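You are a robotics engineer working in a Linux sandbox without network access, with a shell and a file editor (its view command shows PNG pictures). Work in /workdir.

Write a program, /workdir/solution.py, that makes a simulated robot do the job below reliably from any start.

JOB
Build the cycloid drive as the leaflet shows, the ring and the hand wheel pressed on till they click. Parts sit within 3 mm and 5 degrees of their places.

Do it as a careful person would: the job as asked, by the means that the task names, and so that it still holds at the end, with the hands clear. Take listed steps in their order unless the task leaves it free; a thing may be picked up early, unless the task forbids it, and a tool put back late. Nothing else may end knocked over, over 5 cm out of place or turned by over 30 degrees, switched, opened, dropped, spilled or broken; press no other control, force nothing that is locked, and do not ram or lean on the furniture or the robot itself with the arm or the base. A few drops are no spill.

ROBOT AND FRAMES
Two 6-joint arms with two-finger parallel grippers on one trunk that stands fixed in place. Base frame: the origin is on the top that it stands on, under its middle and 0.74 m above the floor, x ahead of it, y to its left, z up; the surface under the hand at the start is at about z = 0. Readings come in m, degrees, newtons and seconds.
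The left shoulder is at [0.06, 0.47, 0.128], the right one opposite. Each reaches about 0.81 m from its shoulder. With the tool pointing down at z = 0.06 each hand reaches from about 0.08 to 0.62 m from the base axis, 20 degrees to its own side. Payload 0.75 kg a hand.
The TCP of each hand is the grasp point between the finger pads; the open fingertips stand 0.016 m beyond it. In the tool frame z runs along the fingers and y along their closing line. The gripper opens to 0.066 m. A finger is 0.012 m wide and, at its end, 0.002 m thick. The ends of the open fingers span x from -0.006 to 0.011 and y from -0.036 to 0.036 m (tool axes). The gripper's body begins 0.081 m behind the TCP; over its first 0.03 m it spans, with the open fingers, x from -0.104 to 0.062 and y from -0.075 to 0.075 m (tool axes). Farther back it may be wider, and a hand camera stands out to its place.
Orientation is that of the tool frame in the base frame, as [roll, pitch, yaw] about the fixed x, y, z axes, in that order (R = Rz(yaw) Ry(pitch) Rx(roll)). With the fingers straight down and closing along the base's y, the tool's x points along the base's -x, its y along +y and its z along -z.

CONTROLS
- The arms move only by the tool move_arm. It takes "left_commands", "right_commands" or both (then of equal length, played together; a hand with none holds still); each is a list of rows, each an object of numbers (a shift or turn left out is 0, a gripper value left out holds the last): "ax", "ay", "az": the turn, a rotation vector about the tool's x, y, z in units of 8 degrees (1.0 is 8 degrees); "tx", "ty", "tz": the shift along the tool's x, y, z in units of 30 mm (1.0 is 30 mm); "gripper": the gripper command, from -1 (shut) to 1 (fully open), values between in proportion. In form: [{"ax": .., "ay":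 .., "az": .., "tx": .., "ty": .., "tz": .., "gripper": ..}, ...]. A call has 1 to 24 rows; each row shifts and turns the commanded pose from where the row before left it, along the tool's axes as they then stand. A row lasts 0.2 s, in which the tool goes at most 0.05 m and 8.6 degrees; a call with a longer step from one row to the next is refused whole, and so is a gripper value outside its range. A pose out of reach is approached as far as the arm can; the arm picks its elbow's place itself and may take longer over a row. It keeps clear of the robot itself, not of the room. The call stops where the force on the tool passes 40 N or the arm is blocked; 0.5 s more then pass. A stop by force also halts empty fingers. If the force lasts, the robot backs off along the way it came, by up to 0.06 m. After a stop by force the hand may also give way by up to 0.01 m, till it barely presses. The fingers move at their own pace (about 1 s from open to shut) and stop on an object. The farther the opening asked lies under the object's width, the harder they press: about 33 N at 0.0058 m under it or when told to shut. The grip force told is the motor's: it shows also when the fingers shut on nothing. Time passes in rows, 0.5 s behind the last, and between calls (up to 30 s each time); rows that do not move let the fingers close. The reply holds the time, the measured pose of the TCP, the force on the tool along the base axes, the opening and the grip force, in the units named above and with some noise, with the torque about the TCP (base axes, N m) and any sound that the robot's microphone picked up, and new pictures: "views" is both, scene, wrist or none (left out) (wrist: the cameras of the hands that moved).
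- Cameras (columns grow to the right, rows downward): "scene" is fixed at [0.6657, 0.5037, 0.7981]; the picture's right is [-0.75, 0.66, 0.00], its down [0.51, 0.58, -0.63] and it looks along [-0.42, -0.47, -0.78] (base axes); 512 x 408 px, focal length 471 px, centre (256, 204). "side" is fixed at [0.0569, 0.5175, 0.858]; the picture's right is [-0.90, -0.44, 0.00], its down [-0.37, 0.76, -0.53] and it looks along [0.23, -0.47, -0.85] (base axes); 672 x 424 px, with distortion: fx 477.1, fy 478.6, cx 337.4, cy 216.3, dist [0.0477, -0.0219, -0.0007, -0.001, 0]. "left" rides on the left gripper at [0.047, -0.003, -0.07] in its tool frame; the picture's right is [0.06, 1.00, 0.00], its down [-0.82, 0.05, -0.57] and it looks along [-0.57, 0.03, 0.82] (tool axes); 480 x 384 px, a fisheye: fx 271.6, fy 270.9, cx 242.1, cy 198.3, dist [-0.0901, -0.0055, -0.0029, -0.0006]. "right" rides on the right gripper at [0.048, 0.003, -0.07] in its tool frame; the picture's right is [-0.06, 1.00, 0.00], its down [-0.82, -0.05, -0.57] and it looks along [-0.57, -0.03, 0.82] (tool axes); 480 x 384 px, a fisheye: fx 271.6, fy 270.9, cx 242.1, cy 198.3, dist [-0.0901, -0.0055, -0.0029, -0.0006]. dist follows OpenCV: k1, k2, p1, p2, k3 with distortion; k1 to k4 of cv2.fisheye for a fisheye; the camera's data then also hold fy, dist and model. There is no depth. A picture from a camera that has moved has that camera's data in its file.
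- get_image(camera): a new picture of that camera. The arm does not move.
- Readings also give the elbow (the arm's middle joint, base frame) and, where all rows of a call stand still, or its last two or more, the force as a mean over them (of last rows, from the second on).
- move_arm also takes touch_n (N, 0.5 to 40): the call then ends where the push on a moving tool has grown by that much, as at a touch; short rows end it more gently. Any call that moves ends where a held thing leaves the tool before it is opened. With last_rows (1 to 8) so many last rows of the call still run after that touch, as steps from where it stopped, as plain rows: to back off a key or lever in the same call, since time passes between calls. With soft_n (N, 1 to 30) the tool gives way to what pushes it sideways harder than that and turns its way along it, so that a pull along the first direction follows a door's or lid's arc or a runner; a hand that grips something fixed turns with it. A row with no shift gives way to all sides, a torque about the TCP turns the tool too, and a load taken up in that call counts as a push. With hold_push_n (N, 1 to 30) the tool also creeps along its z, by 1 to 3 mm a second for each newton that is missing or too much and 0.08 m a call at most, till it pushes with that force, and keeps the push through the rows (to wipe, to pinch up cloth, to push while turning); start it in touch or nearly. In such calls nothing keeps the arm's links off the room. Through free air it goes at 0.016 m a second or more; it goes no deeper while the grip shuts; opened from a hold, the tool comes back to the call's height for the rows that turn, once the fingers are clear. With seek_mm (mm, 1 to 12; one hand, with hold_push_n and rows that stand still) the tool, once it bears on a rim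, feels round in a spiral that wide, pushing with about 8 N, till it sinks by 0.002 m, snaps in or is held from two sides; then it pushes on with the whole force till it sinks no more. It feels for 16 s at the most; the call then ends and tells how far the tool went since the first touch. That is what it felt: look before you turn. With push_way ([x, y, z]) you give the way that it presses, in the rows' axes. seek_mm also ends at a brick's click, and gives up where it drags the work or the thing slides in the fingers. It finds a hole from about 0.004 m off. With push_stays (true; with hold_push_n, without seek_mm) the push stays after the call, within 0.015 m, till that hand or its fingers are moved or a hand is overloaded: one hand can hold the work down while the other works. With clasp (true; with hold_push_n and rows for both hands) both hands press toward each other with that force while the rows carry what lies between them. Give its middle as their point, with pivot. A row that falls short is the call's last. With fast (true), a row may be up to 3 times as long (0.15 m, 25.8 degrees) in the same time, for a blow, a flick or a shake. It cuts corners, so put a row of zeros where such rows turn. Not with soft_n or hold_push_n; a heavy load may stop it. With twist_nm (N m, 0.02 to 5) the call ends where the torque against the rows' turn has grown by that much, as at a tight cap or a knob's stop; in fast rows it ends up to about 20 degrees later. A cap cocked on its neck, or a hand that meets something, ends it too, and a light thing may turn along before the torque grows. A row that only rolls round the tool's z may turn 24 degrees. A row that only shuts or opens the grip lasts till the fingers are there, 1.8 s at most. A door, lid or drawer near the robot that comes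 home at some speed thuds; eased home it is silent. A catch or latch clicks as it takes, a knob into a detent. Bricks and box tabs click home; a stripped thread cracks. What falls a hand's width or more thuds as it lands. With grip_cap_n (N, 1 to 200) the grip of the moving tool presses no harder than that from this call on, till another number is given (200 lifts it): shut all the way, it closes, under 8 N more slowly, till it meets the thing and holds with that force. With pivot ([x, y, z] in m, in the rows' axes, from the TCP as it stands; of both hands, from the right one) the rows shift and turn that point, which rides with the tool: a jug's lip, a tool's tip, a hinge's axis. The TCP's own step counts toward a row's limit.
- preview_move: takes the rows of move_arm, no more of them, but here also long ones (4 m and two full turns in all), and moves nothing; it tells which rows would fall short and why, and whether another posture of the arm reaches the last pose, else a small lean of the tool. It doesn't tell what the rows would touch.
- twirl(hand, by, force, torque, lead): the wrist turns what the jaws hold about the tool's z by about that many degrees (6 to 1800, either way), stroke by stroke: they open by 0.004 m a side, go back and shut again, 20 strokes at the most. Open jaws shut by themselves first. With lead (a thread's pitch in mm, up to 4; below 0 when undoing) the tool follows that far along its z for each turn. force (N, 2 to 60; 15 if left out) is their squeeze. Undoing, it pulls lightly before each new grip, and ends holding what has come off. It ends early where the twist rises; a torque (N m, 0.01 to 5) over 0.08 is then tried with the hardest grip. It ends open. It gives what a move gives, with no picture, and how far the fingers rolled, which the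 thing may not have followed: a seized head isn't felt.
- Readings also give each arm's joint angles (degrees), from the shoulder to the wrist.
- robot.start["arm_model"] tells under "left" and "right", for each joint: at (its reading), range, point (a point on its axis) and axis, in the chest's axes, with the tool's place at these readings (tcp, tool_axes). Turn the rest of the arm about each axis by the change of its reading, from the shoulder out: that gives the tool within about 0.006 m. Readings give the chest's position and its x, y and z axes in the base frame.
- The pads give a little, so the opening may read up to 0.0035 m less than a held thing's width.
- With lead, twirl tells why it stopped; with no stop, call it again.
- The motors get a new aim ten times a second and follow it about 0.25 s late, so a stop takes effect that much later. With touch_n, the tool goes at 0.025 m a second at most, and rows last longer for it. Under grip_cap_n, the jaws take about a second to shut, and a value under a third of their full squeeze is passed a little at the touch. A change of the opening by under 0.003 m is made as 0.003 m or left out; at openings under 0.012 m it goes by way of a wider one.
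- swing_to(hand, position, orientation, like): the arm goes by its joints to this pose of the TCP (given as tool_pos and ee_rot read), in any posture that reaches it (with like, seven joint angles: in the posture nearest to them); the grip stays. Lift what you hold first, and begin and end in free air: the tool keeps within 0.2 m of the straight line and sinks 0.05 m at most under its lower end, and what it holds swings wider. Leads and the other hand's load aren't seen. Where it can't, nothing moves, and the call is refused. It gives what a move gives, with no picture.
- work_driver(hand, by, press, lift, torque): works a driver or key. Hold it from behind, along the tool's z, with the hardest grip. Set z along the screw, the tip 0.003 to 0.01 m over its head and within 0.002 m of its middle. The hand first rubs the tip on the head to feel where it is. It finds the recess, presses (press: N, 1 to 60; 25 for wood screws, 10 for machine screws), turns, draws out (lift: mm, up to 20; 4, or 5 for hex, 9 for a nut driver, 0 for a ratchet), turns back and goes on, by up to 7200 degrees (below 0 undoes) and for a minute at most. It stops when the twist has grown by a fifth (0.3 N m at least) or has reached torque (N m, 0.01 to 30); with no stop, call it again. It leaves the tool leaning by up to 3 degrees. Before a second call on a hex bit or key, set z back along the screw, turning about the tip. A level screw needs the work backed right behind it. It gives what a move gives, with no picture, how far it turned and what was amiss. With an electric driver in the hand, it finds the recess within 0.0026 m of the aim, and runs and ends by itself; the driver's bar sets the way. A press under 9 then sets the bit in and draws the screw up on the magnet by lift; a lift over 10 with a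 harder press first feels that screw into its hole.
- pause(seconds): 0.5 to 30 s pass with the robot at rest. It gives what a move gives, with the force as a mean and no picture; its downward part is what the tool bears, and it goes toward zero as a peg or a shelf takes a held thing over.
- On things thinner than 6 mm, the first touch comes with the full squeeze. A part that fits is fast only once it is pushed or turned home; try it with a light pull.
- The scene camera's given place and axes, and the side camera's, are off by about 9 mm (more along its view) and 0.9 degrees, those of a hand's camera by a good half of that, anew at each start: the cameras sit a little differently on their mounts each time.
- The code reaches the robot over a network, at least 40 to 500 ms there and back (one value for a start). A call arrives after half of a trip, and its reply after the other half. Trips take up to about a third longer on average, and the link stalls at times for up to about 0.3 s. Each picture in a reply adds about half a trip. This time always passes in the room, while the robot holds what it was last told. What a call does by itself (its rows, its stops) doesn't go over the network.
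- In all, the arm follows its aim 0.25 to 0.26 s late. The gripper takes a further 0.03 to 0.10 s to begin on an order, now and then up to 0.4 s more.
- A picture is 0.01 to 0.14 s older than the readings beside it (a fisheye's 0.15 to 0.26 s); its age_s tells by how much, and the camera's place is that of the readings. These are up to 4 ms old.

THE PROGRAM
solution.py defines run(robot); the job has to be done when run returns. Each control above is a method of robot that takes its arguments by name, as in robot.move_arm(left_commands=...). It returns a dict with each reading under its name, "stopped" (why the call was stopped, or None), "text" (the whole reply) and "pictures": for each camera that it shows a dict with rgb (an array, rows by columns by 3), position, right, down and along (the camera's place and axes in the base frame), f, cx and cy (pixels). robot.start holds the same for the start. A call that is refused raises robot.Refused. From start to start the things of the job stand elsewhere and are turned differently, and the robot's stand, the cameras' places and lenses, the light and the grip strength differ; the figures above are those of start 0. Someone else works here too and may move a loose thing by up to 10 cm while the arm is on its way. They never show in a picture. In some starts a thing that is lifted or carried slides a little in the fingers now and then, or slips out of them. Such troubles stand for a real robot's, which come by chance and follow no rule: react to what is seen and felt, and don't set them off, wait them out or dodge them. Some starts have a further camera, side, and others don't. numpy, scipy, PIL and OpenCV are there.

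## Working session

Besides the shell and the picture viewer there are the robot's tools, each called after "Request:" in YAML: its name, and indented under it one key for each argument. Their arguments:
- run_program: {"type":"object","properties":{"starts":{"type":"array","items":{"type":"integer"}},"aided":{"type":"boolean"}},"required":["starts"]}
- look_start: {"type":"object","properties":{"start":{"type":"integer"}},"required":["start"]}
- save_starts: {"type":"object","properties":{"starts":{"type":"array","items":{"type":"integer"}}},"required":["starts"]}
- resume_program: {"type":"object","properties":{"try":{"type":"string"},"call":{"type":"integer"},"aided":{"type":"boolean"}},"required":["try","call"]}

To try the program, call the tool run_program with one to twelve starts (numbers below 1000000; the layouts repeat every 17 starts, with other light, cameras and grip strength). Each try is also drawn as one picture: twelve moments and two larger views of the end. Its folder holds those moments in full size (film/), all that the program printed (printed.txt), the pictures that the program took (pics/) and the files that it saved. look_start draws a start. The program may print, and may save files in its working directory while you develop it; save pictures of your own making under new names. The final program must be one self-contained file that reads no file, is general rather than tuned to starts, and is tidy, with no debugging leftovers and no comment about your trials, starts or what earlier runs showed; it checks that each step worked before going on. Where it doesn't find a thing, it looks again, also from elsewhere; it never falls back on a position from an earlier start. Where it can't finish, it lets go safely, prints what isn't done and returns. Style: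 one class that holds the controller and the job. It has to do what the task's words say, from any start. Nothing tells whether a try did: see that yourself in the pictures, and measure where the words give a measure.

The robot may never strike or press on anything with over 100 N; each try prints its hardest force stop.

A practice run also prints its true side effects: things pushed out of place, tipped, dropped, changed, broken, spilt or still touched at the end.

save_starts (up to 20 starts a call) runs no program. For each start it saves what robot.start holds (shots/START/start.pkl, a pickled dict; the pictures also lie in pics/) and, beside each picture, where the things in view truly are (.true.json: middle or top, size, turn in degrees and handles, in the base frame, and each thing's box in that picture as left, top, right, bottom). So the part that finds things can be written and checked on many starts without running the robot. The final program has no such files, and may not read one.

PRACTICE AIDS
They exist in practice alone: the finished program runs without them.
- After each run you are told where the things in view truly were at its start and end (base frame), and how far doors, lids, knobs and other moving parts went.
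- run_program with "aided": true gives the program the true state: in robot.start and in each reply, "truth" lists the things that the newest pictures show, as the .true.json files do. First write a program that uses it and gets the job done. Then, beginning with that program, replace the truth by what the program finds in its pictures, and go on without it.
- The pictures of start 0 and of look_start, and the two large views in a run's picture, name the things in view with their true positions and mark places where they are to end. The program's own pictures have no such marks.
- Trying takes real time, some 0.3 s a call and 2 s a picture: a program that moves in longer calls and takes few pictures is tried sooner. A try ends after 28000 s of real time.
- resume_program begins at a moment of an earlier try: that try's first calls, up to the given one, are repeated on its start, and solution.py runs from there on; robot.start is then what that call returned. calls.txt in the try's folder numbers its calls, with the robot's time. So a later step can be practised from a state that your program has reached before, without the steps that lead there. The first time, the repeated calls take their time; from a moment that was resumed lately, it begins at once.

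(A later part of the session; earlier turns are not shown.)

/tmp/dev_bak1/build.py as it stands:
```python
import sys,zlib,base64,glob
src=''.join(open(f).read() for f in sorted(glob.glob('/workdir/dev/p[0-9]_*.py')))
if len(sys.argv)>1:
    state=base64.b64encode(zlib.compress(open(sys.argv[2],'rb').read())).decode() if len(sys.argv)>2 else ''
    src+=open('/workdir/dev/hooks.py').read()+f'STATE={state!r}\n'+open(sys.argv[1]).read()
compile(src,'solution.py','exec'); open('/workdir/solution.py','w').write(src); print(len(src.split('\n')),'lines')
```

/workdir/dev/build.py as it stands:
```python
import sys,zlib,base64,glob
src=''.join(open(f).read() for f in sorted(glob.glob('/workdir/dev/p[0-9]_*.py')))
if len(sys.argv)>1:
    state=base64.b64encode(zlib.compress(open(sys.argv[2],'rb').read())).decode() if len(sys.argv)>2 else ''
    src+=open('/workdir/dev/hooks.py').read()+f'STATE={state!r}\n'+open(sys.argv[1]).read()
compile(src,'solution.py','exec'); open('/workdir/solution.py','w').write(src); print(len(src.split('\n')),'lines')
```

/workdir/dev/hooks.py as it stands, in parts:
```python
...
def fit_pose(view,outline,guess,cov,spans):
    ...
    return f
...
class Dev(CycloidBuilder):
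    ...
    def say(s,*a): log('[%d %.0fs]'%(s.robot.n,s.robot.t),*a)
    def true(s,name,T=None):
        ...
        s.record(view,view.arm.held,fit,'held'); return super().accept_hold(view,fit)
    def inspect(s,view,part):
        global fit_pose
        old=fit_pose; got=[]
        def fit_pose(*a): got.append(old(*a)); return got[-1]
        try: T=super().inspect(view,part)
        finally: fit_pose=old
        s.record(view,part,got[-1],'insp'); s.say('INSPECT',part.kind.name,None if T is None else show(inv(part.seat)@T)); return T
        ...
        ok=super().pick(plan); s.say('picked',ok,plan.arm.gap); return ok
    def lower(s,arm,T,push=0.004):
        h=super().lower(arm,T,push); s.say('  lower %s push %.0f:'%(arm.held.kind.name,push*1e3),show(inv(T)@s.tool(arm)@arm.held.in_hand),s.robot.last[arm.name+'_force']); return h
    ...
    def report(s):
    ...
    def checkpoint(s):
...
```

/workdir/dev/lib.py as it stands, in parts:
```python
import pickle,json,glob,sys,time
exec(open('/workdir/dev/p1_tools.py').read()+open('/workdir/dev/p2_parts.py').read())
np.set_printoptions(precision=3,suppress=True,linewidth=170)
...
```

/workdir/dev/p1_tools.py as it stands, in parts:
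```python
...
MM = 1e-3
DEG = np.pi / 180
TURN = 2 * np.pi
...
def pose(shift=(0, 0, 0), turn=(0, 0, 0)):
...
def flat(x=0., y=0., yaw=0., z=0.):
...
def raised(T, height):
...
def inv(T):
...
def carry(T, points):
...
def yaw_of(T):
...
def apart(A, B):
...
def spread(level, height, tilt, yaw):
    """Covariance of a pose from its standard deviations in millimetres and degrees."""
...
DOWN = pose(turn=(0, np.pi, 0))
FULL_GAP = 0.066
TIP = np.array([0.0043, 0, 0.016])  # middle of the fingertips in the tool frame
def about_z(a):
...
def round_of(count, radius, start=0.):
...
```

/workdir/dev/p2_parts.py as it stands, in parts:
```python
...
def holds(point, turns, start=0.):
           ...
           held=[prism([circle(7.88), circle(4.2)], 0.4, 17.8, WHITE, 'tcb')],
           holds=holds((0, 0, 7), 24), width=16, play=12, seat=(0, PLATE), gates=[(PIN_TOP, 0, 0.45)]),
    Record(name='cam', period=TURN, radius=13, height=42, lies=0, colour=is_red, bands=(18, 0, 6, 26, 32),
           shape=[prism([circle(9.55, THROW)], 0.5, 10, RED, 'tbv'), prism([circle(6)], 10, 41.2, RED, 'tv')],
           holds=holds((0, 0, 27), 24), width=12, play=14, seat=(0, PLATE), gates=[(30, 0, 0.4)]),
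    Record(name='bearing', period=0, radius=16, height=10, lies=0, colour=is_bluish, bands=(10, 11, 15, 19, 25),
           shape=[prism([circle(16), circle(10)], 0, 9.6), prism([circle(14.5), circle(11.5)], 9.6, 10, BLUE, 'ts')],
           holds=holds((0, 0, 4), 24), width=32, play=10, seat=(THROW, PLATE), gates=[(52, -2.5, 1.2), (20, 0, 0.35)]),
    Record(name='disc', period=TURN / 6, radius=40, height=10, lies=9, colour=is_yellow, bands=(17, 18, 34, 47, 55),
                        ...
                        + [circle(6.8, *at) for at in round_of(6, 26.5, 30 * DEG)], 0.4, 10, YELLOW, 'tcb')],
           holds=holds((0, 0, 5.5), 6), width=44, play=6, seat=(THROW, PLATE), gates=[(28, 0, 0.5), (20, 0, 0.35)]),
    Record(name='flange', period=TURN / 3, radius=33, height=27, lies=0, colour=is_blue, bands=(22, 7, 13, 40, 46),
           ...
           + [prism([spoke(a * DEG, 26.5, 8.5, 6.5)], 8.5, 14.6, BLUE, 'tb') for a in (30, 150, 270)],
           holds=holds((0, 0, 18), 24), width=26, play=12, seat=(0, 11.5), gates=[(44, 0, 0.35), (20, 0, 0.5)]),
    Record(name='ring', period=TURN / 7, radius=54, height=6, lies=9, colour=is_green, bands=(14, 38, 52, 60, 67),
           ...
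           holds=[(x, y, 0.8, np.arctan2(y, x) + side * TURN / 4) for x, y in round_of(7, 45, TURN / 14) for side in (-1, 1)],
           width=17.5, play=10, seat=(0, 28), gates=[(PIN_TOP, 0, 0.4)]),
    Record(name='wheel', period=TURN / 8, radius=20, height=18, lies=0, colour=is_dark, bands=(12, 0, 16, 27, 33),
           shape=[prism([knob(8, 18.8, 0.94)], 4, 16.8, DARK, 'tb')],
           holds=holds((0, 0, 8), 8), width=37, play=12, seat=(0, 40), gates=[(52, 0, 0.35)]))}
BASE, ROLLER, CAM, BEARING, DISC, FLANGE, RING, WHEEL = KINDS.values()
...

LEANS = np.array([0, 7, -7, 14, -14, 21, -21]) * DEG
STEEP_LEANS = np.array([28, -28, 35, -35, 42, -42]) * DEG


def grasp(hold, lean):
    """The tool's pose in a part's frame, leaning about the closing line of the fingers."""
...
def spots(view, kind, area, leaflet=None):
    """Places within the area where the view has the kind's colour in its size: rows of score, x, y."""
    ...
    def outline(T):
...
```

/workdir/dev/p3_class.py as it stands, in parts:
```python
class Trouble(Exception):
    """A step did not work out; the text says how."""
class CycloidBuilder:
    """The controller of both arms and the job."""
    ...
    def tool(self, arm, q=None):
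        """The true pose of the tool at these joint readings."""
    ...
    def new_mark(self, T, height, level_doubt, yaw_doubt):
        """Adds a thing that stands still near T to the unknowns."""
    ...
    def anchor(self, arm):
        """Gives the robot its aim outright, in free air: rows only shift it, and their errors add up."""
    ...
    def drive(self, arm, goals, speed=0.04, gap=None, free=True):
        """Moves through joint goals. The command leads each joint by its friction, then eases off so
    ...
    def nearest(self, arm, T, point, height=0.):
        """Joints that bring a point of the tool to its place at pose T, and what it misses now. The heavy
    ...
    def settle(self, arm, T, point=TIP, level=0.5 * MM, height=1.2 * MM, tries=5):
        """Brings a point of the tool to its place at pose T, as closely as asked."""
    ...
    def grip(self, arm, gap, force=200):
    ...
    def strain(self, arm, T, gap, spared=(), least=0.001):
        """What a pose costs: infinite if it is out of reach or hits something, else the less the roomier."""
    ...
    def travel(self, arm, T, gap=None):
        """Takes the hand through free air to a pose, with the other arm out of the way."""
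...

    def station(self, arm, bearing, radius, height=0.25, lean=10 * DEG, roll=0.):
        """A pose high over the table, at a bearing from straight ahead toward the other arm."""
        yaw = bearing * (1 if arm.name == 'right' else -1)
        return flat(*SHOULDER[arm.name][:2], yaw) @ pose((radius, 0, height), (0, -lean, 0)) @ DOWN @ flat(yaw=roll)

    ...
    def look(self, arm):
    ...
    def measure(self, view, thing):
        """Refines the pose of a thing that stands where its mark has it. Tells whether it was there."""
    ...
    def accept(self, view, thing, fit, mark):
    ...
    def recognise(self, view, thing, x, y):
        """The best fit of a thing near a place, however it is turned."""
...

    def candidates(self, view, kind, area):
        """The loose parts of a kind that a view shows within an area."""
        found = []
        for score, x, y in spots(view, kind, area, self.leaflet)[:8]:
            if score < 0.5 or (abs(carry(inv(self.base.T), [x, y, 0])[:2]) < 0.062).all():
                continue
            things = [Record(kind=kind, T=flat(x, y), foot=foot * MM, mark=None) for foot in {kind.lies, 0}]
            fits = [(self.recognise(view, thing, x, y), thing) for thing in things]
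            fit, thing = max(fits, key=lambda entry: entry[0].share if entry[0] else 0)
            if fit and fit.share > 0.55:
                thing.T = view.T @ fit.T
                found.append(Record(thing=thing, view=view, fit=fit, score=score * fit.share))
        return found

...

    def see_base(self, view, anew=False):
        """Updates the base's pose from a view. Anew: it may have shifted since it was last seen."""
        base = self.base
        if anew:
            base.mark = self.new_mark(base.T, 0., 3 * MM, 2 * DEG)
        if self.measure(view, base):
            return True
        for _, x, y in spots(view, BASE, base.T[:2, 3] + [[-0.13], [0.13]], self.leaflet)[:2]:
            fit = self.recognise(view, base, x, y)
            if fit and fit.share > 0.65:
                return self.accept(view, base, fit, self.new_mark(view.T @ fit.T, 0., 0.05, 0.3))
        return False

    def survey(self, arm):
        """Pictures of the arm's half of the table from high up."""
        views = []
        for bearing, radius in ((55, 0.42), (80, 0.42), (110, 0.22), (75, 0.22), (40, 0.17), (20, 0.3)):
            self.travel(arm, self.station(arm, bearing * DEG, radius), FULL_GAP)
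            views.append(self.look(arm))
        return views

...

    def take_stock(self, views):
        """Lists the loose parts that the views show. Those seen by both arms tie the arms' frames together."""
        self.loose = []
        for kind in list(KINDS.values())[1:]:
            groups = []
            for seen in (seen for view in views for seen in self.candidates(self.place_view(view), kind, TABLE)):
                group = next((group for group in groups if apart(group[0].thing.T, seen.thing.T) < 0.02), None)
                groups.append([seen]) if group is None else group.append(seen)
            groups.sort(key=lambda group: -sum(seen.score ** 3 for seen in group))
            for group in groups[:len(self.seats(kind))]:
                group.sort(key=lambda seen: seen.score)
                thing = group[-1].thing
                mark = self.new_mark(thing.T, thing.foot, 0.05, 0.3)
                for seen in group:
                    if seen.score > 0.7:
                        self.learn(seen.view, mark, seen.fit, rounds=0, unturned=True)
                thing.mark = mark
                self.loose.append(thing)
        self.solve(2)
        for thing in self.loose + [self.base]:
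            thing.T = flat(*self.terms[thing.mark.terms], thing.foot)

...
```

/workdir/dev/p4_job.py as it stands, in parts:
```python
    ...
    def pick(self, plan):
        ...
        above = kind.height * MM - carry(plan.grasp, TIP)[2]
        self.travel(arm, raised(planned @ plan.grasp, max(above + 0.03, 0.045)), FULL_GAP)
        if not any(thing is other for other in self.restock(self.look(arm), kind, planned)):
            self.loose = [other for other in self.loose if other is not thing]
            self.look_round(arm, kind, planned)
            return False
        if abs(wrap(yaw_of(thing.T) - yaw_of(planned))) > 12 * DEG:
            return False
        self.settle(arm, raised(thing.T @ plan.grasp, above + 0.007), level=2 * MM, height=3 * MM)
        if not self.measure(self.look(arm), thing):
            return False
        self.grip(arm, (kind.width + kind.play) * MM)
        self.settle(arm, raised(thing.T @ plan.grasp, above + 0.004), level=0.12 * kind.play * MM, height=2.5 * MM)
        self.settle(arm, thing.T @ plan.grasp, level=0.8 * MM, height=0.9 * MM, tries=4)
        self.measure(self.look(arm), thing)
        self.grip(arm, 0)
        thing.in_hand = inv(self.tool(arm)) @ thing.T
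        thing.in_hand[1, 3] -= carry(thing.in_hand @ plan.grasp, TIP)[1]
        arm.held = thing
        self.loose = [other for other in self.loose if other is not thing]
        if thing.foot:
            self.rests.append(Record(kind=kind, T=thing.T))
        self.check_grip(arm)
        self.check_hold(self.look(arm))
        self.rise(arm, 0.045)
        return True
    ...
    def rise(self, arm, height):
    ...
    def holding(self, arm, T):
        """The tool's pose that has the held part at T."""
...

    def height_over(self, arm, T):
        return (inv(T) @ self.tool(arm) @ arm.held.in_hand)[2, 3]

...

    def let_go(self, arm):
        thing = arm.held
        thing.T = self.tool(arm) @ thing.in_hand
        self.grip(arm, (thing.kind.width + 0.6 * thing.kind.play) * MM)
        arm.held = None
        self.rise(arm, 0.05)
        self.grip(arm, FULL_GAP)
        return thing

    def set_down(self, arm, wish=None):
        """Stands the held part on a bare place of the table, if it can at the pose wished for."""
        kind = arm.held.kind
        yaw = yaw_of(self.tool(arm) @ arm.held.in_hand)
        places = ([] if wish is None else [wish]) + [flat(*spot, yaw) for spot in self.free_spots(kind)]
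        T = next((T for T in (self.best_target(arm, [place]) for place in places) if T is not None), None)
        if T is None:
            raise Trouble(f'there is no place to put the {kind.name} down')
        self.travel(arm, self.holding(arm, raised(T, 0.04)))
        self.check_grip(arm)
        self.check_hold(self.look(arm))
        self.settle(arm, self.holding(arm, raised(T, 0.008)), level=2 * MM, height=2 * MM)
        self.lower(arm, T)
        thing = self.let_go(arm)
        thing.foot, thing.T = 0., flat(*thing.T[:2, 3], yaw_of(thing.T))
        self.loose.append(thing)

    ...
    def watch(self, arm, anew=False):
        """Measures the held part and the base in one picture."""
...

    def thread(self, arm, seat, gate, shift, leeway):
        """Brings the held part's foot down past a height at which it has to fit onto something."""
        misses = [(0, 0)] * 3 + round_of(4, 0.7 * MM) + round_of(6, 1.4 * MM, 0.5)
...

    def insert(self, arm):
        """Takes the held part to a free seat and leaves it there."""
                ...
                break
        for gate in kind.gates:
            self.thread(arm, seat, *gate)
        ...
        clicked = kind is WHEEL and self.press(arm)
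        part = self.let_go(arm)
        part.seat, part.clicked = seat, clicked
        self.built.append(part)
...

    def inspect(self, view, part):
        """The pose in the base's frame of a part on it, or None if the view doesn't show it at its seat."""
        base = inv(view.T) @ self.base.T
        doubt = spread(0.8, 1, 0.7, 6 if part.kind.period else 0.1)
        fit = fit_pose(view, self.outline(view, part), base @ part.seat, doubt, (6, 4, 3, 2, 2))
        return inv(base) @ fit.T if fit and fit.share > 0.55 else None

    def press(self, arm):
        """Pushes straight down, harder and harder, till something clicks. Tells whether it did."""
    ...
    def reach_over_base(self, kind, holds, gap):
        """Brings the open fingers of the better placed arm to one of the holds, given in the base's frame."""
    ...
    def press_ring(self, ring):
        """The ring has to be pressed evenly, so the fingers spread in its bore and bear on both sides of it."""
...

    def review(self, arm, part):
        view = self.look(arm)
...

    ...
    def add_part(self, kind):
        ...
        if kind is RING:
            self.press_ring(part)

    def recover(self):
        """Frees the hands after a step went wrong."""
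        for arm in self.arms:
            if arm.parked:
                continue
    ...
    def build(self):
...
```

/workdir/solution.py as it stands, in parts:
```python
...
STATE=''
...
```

View /workdir/dev/g.png

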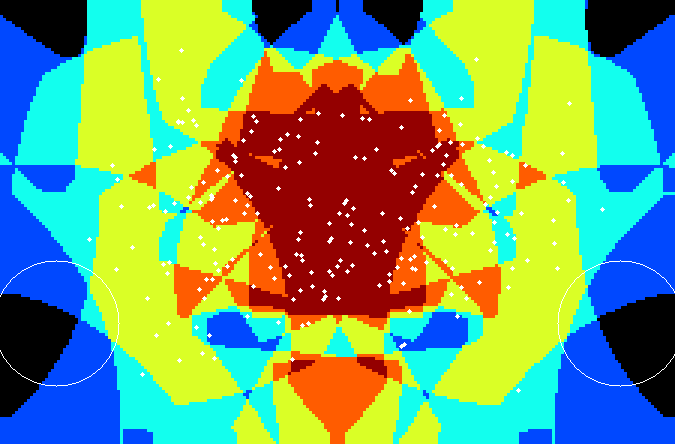

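```bash
cd /workdir; python3 /tmp/cov.py "((20,.3,10),(55,.42,10),(78,.42,10),(92,.3,-3),(120,.21,-20),(70,.24,-18),(30,.2,-20),(0,.24,0))"; python3 - <<'E'
p='/workdir/dev/p3_class.py'; s=open(p).read()
s=s.replace("""        for bearing, radius in ((55, 0.42), (80, 0.42), (110, 0.22), (75, 0.22), (40, 0.17), (20, 0.3)):
            self.travel(arm, self.station(arm, bearing * DEG, radius), FULL_GAP)
""","""        for bearing, radius, lean in STATIONS:
            self.travel(arm, self.station(arm, bearing * DEG, radius, 0.25, lean * DEG), FULL_GAP)
""")
s=s.replace("""    def station(self, arm, bearing, radius, height=0.25, lean=10 * DEG, roll=0.):""","""    def station(self, arm, bearing, radius, height, lean):""")
s=s.replace(""" @ pose((radius, 0, height), (0, -lean, 0)) @ DOWN @ flat(yaw=roll)""",""" @ pose((radius, 0, height), (0, -lean, 0)) @ DOWN""")
old=s[s.index("    def candidates(self"):s.index("    def see_base(")]
new='''    def candidates(self, view, kind, area, known=()):
        """The loose parts of a kind that a view shows within an area, or where known ones were, best first."""
        places = [row for row in spots(view, kind, area, self.leaflet)[:8] if row[0] > 0.5]
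        found = []
        for score, x, y, foot in [(*row, kind.lies * MM) for row in places] + [(1, *t.T[:2, 3], t.foot) for t in known]:
            if (abs(carry(inv(self.base.T), [x, y, 0])[:2]) < 0.062).all():
                continue
            thing = Record(kind=kind, T=flat(x, y), foot=foot, mark=None)
            fit = self.recognise(view, thing, x, y)
            if fit and fit.share > 0.55:
                thing.T = view.T @ fit.T
                thing.foot = kind.lies * MM * (thing.T[2, 3] > kind.lies * MM / 2)
                found.append(Record(thing=thing, view=view, fit=fit, score=score * fit.share))
        found.sort(key=lambda seen: -seen.fit.share)
        return [seen for i, seen in enumerate(found) if all(apart(seen.thing.T, other.thing.T) > 0.014 for other in found[:i])]

    def restock(self, view, kind, near):
        """Updates the loose parts of a kind round a place from a view. Gives those that it shows."""
        shown = []
        close = [thing for thing in self.loose if thing.kind is kind and apart(thing.T, near) < 0.014]
        for seen in self.candidates(view, kind, near[:2, 3] + [[-0.13], [0.13]], close):
            known = [thing for thing in self.loose if thing.kind is kind and apart(thing.T, seen.thing.T) < 0.014]
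            thing = known[0] if known else seen.thing
            if seen.fit.share > (0.6 if known else 0.7):
                thing.foot = seen.thing.foot
                self.accept(view, thing, seen.fit, self.new_mark(seen.thing.T, thing.foot, 0.05, 0.3))
                self.loose += [] if known else [thing]
                shown.append(thing)
        return shown

'''
s=s.replace(old,new)
open(p,'w').write(s)
p='/workdir/dev/p2_parts.py'; s=open(p).read()
s=s.replace("""

LEANS = np.array""","""
# Where a hand surveys the table: bearing and distance from its shoulder, and its lean away from it.
STATIONS = ((20, 0.3, 10), (55, 0.42, 10), (78, 0.42, 10), (92, 0.3, -3), (120, 0.21, -20), (70, 0.24, -18), (30, 0.2, -20))

# Level offsets with which a tight fit is tried in turn.
PECKS = [(0, 0)] * 3 + round_of(4, 0.6 * MM) + [(0, 0)] + round_of(6, 1.1 * MM, 0.5) + round_of(6, 1.7 * MM)

LEANS = np.array""")
open(p,'w').write(s)

p='/workdir/dev/p4_job.py'; s=open(p).read()
old=s[s.index("        self.settle(arm, raised(thing.T @ plan.grasp, above + 0.007)"):s.index("        self.measure(self.look(arm), thing)\n        self.grip(arm, 0)")]
new='''        self.grip(arm, (kind.width + kind.play) * MM)
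        if not self.thread(arm, lambda: raised(thing.T @ plan.grasp, above), TIP, kind.aim * MM,
                           lambda: self.measure(self.look(arm), thing)):
            self.rise(arm, 0.04)
            return False
        self.settle(arm, thing.T @ plan.grasp, level=1.2 * MM, height=0.9 * MM, tries=4)
'''
s=s.replace(old,new)
old=s[s.index("    def height_over("):s.index("    def let_go(")]
new='''    def lower(self, arm, T, point, push, speed=0.003):
        """Lowers a point of the tool in steps to its place at pose T, or till it bears on something.
        Tells how high over that place it stays."""
        def height():
            return (carry(self.tool(arm), point) - carry(T, point))[2]

        aim = height()
        while True:
            aim = max(aim - 0.009, -push)
            self.drive(arm, [self.nearest(arm, raised(T, aim), point)[0]], speed, free=False)
            if aim == -push or height() > aim + 0.009:
                return height()

    def thread(self, arm, mouth, point, leeway, watch):
        """Brings a point of the tool down past a tight place, at which mouth() gives the tool's pose.
        Before each try, watch() measures things anew. Tells whether it went in."""
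        for count, (x, y) in enumerate(PECKS):
            self.settle(arm, pose((x, y, 0.004)) @ mouth(), point, 2.5 * leeway, 2 * MM)
            if not watch():
                return False
            self.settle(arm, pose((x, y, 0.003)) @ mouth(), point, leeway, 1.5 * MM)
            if any(self.lower(arm, pose((x, y, 0)) @ mouth(), point, push, 0.0011) < -0.002 for push in (0.005, 0.008)):
                return True
            self.rise(arm, 0.005)
            if count % 4 == 3:
                self.anchor(arm)
        return False

'''
s=s.replace(old,new)
s=s.replace("        self.lower(arm, T)\n","        self.lower(arm, self.holding(arm, T), arm.held.in_hand[:3, 3], 0.004)\n")
old=s[s.index("    def thread(self, arm, seat"):s.index("    def insert(")]
s=s.replace(old,"")
old=s[s.index("        for gate in kind.gates:"):s.index("        part = self.let_go(arm)\n        part.seat")]
new='''        gentle = self.gentle and kind in (FLANGE, WHEEL)
        for height, shift, leeway in kind.gates[:1] if gentle else kind.gates:
            gate = pose((shift * MM, 0, height * MM - seat[2, 3])) @ seat
            if not self.thread(arm, lambda: self.holding(arm, self.base.T @ gate), arm.held.in_hand[:3, 3], leeway * MM,
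                               lambda: self.watch(arm) or True):
                raise Trouble(f'the {kind.name} does not go on')
        if not gentle:
            self.lower(arm, self.holding(arm, self.base.T @ seat), arm.held.in_hand[:3, 3], 0.003)
        clicked = kind is WHEEL and not gentle and self.press(arm)
'''
s=s.replace(old,new)
s=s.replace('''    def review(self, arm, part):''','''    def press_wheel(self, wheel):
        arm = self.reach_over_base(WHEEL, holds((0, 0, 64), 12), 0.014)
        self.lower(arm, raised(self.tool(arm), -0.005), TIP, 0.002)
        wheel.clicked = self.press(arm)
        self.rise(arm, 0.05)
        self.grip(arm, FULL_GAP)
        self.review(arm, wheel)

    def cam_turn(self, cam):
        """By how much the cam is turned from its place, as seen from several sides."""
        turns = []
        for yaw in np.arange(4) * TURN / 4:
            options = [(arm, self.base.T @ grasp((8 * np.cos(yaw), 8 * np.sin(yaw), 62, yaw), lean), lean)
                       for arm in self.arms for lean in LEANS]
            costs = [self.strain(arm, T, FULL_GAP) + 9 * arm.parked + 5 * abs(lean) for arm, T, lean in options]
            if min(costs) < 9:
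                arm, T, _ = options[np.argmin(costs)]
                self.travel(arm, T, FULL_GAP)
                view = self.look(arm)
                self.see_base(view, anew=not turns)
                seen = self.inspect(view, cam, spread(0.4, 0.2, 0.12, 20))
                if seen is not None:
                    turns.append(yaw_of(seen))
        return np.median(turns) if turns else 0.

    def true_cam(self):
        """The bearing and the disc turn the light cam as they go on, so it is turned back by its shaft."""
        cam = next(part for part in self.built if part.kind is CAM)
        for _ in range(3):
            turn = self.cam_turn(cam)
            if abs(turn) < 1.5 * DEG:
                return
            arm = self.reach_over_base(CAM, holds((0, 0, 40), 12), 0.024)
            self.grip(arm, 0)
            axis = self.tool(arm) @ pose(TIP)
            axis = flat(*axis[:2, 3])
            self.drive(arm, [self.nearest(arm, axis @ flat(yaw=-turn) @ inv(axis) @ self.tool(arm), TIP, 2 * MM)[0]], free=False)
            self.grip(arm, 0.024)
            self.rise(arm, 0.025)

    def review(self, arm, part):''')
s=s.replace("""    def inspect(self, view, part):""","""    def inspect(self, view, part, doubt=None):""")
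s=s.replace("""        doubt = spread(0.8, 1, 0.7, 6 if part.kind.period else 0.1)
        fit = fit_pose(view, self.outline(view, part), base""","""        doubt = spread(0.8, 1, 0.7, 6 if part.kind.period else 0.1) if doubt is None else doubt
        fit = fit_pose(view, self.outline(view, part), base""")
s=s.replace("return inv(base) @ fit.T if fit and fit.share > 0.55 else None","return inv(base) @ fit.T if fit and fit.share > 0.45 else None")
s=s.replace("""            self.press_ring(part)
""","""            self.press_ring(part)
        if kind is DISC:
            self.true_cam()
        if kind is WHEEL and not part.clicked:
            self.press_wheel(part)
""")
open(p,'w').write(s)
p='/workdir/dev/p2_parts.py'; s=open(p).read()
s=s.replace("width=16, play=12,","width=16, play=12, aim=1.2,").replace("width=12, play=14,","width=12, play=14, aim=1.2,").replace("width=32, play=10,","width=32, play=10, aim=1.2,")
s=s.replace("width=44, play=6,","width=44, play=6.5, aim=0.45,").replace("width=26, play=12,","width=26, play=12, aim=1.2,").replace("width=17.5, play=10,","width=17.5, play=10, aim=1,").replace("width=37, play=12,","width=37, play=12, aim=1,")
open(p,'w').write(s)
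p='/workdir/dev/hooks.py'; s=open(p).read()
old=s[s.index("    def lower(s"):s.index("    def take_stock(s")]
s=s.replace(old,"""    def lower(s,arm,T,point,push,*a):
        h=super().lower(arm,T,point,push,*a)
        if arm.held and arm.held.kind in (FLANGE,WHEEL): s.peek(arm)
        s.say('  lower %s push %.0f:'%(arm.held.kind.name if arm.held else 'hand',push*1e3),about_z(arm.q[0]).T@(carry(s.tool(arm),point)-carry(T,point))*1e3,'F',s.robot.last[arm.name+'_force'],s.true('cam') if arm.held and arm.held.kind in (FLANGE,WHEEL) else ''); return h
    def peek(s,arm): s.robot.get_image(camera=arm.name)
    def cam_turn(s,cam):
        t=super().cam_turn(cam); s.say('CAMTURN %.1f'%(t/DEG),s.true('cam'),s.true('base')); return t
""")
s=s.replace("def inspect(s,view,part):","def inspect(s,view,part,*b):").replace("super().inspect(view,part)","super().inspect(view,part,*b)")
open(p,'w').write(s)
E
cat > dev/full.py <<'E'
def _review(s,arm,part):
    CycloidBuilder.review(s,arm,part)
    s.say('DONE',part.kind.name,getattr(part,'clicked',''),s.true(part.kind.name,s.base.T@part.seat),'cam',s.true('cam'),'base',s.true('base'))
    s.checkpoint()
Dev.review=_review
def _recover(s):
    s.say('TROUBLE',traceback.format_exc()[-500:]); CycloidBuilder.recover(s)
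Dev.recover=_recover
def experiment(d):
    if STATE: d.get_ready=lambda:None
    d.gentle=True
    d.build(); d.report()
E
python3 dev/build.py dev/full.py; OMP_NUM_THREADS=1 python3 dev/plan_test.py 1 2 7 15 16
```

```text
20 0.3 10 [ 20. -18. 105.   0.  83.  -0.] room 0.062 path 0.062
55 0.42 10 [55.  5. 80.  0. 85. -0.] room 0.115 path 0.061
78 0.42 10 [78.  5. 80. -0. 85. -0.] room 0.119 path 0.115
92 0.3 -3 [92. -9. 96.  0. 96. -0.] room 0.045 path 0.045
120 0.21 -20 [120. -15. 104.  -0. 111.   0.] room 0.025 path 0.025
70 0.24 -18 [ 70. -11. 100.  -0. 109.   0.] room 0.040 path 0.023
30 0.2 -20 [ 30. -17. 106.  -0. 111.  -0.] room 0.049 path 0.037
0 0.24 0 [  0. -22. 108.   0.  94.   0.] room 0.017 path 0.017
1639 lines
1 True ro:l0 ro:r0 ro:r0 ro:l0 ro:l1 ro:l3 ro:l3 ca:r1 be:l1 di:r0 fl:r1 ri:l0 wh:r0 press 0.1 1s
2 False ro:l0 ro:l0 ro:r0 ro:r0 ro:r0 ro:l1 ro:r3 ca:r1 be:r1 di:r1 fl:r0 ri:l0 wh:r1 press 1.9 1s
7 True ro:l0 ro:l0 ro:l0 ro:l0 ro:l0 ro:l1 ro:l1 ca:r4 be:r3 di:l1 fl:r3 ri:l0 wh:r5 press 0.1 1s
15 False ro:r0 ro:r0 ro:r0 ro:r1 ro:l3 ro:l6 ro:(dinf f2) ca:r0 be:r3 di:r0 fl:r1 ri:l5 wh:r0 press 0.1 2s
16 False ro:l0 ro:l0 ro:l0 ro:l0 ro:l0 ro:l1 ro:l1 ca:r4 be:l0 di:r5 fl:r4 ri:l0 wh:r5 press 0.1 1s
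```

```bash
cd /workdir; ls; ls dev; wc -l dev/p*.py dev/hooks.py dev/full.py dev/build.py solution.py
```

```text
dev
pics
runs
shots
solution.py
start0
base0.py
basefits.pkl
basefits2.pkl
basefits3.pkl
build.py
colours.py
e1.py
e2.py
e3.py
e4.py
e5.py
e6.py
e7.py
errmodel.py
fitbase.py
fitbase2.py
fitbase3.py
fitfinger.py
fitshape.py
full.py
g.png
grid.py
hooks.py
kin0.py
lg.sh
lib.py
m0.png
m1.png
mont.py
mv.py
p1_tools.py
p2_parts.py
p3_class.py
p4_job.py
plan_test.py
plot.py
sf.py
showlog.py
steps.py
survey.py
survey.txt
t1.py
t2.py
vis0.py
   416 dev/p1_tools.py
   241 dev/p2_parts.py
   473 dev/p3_class.py
   399 dev/p4_job.py
    33 dev/plan_test.py
    13 dev/plot.py
    96 dev/hooks.py
    12 dev/full.py
     6 dev/build.py
  1638 solution.py
  3327 total
```

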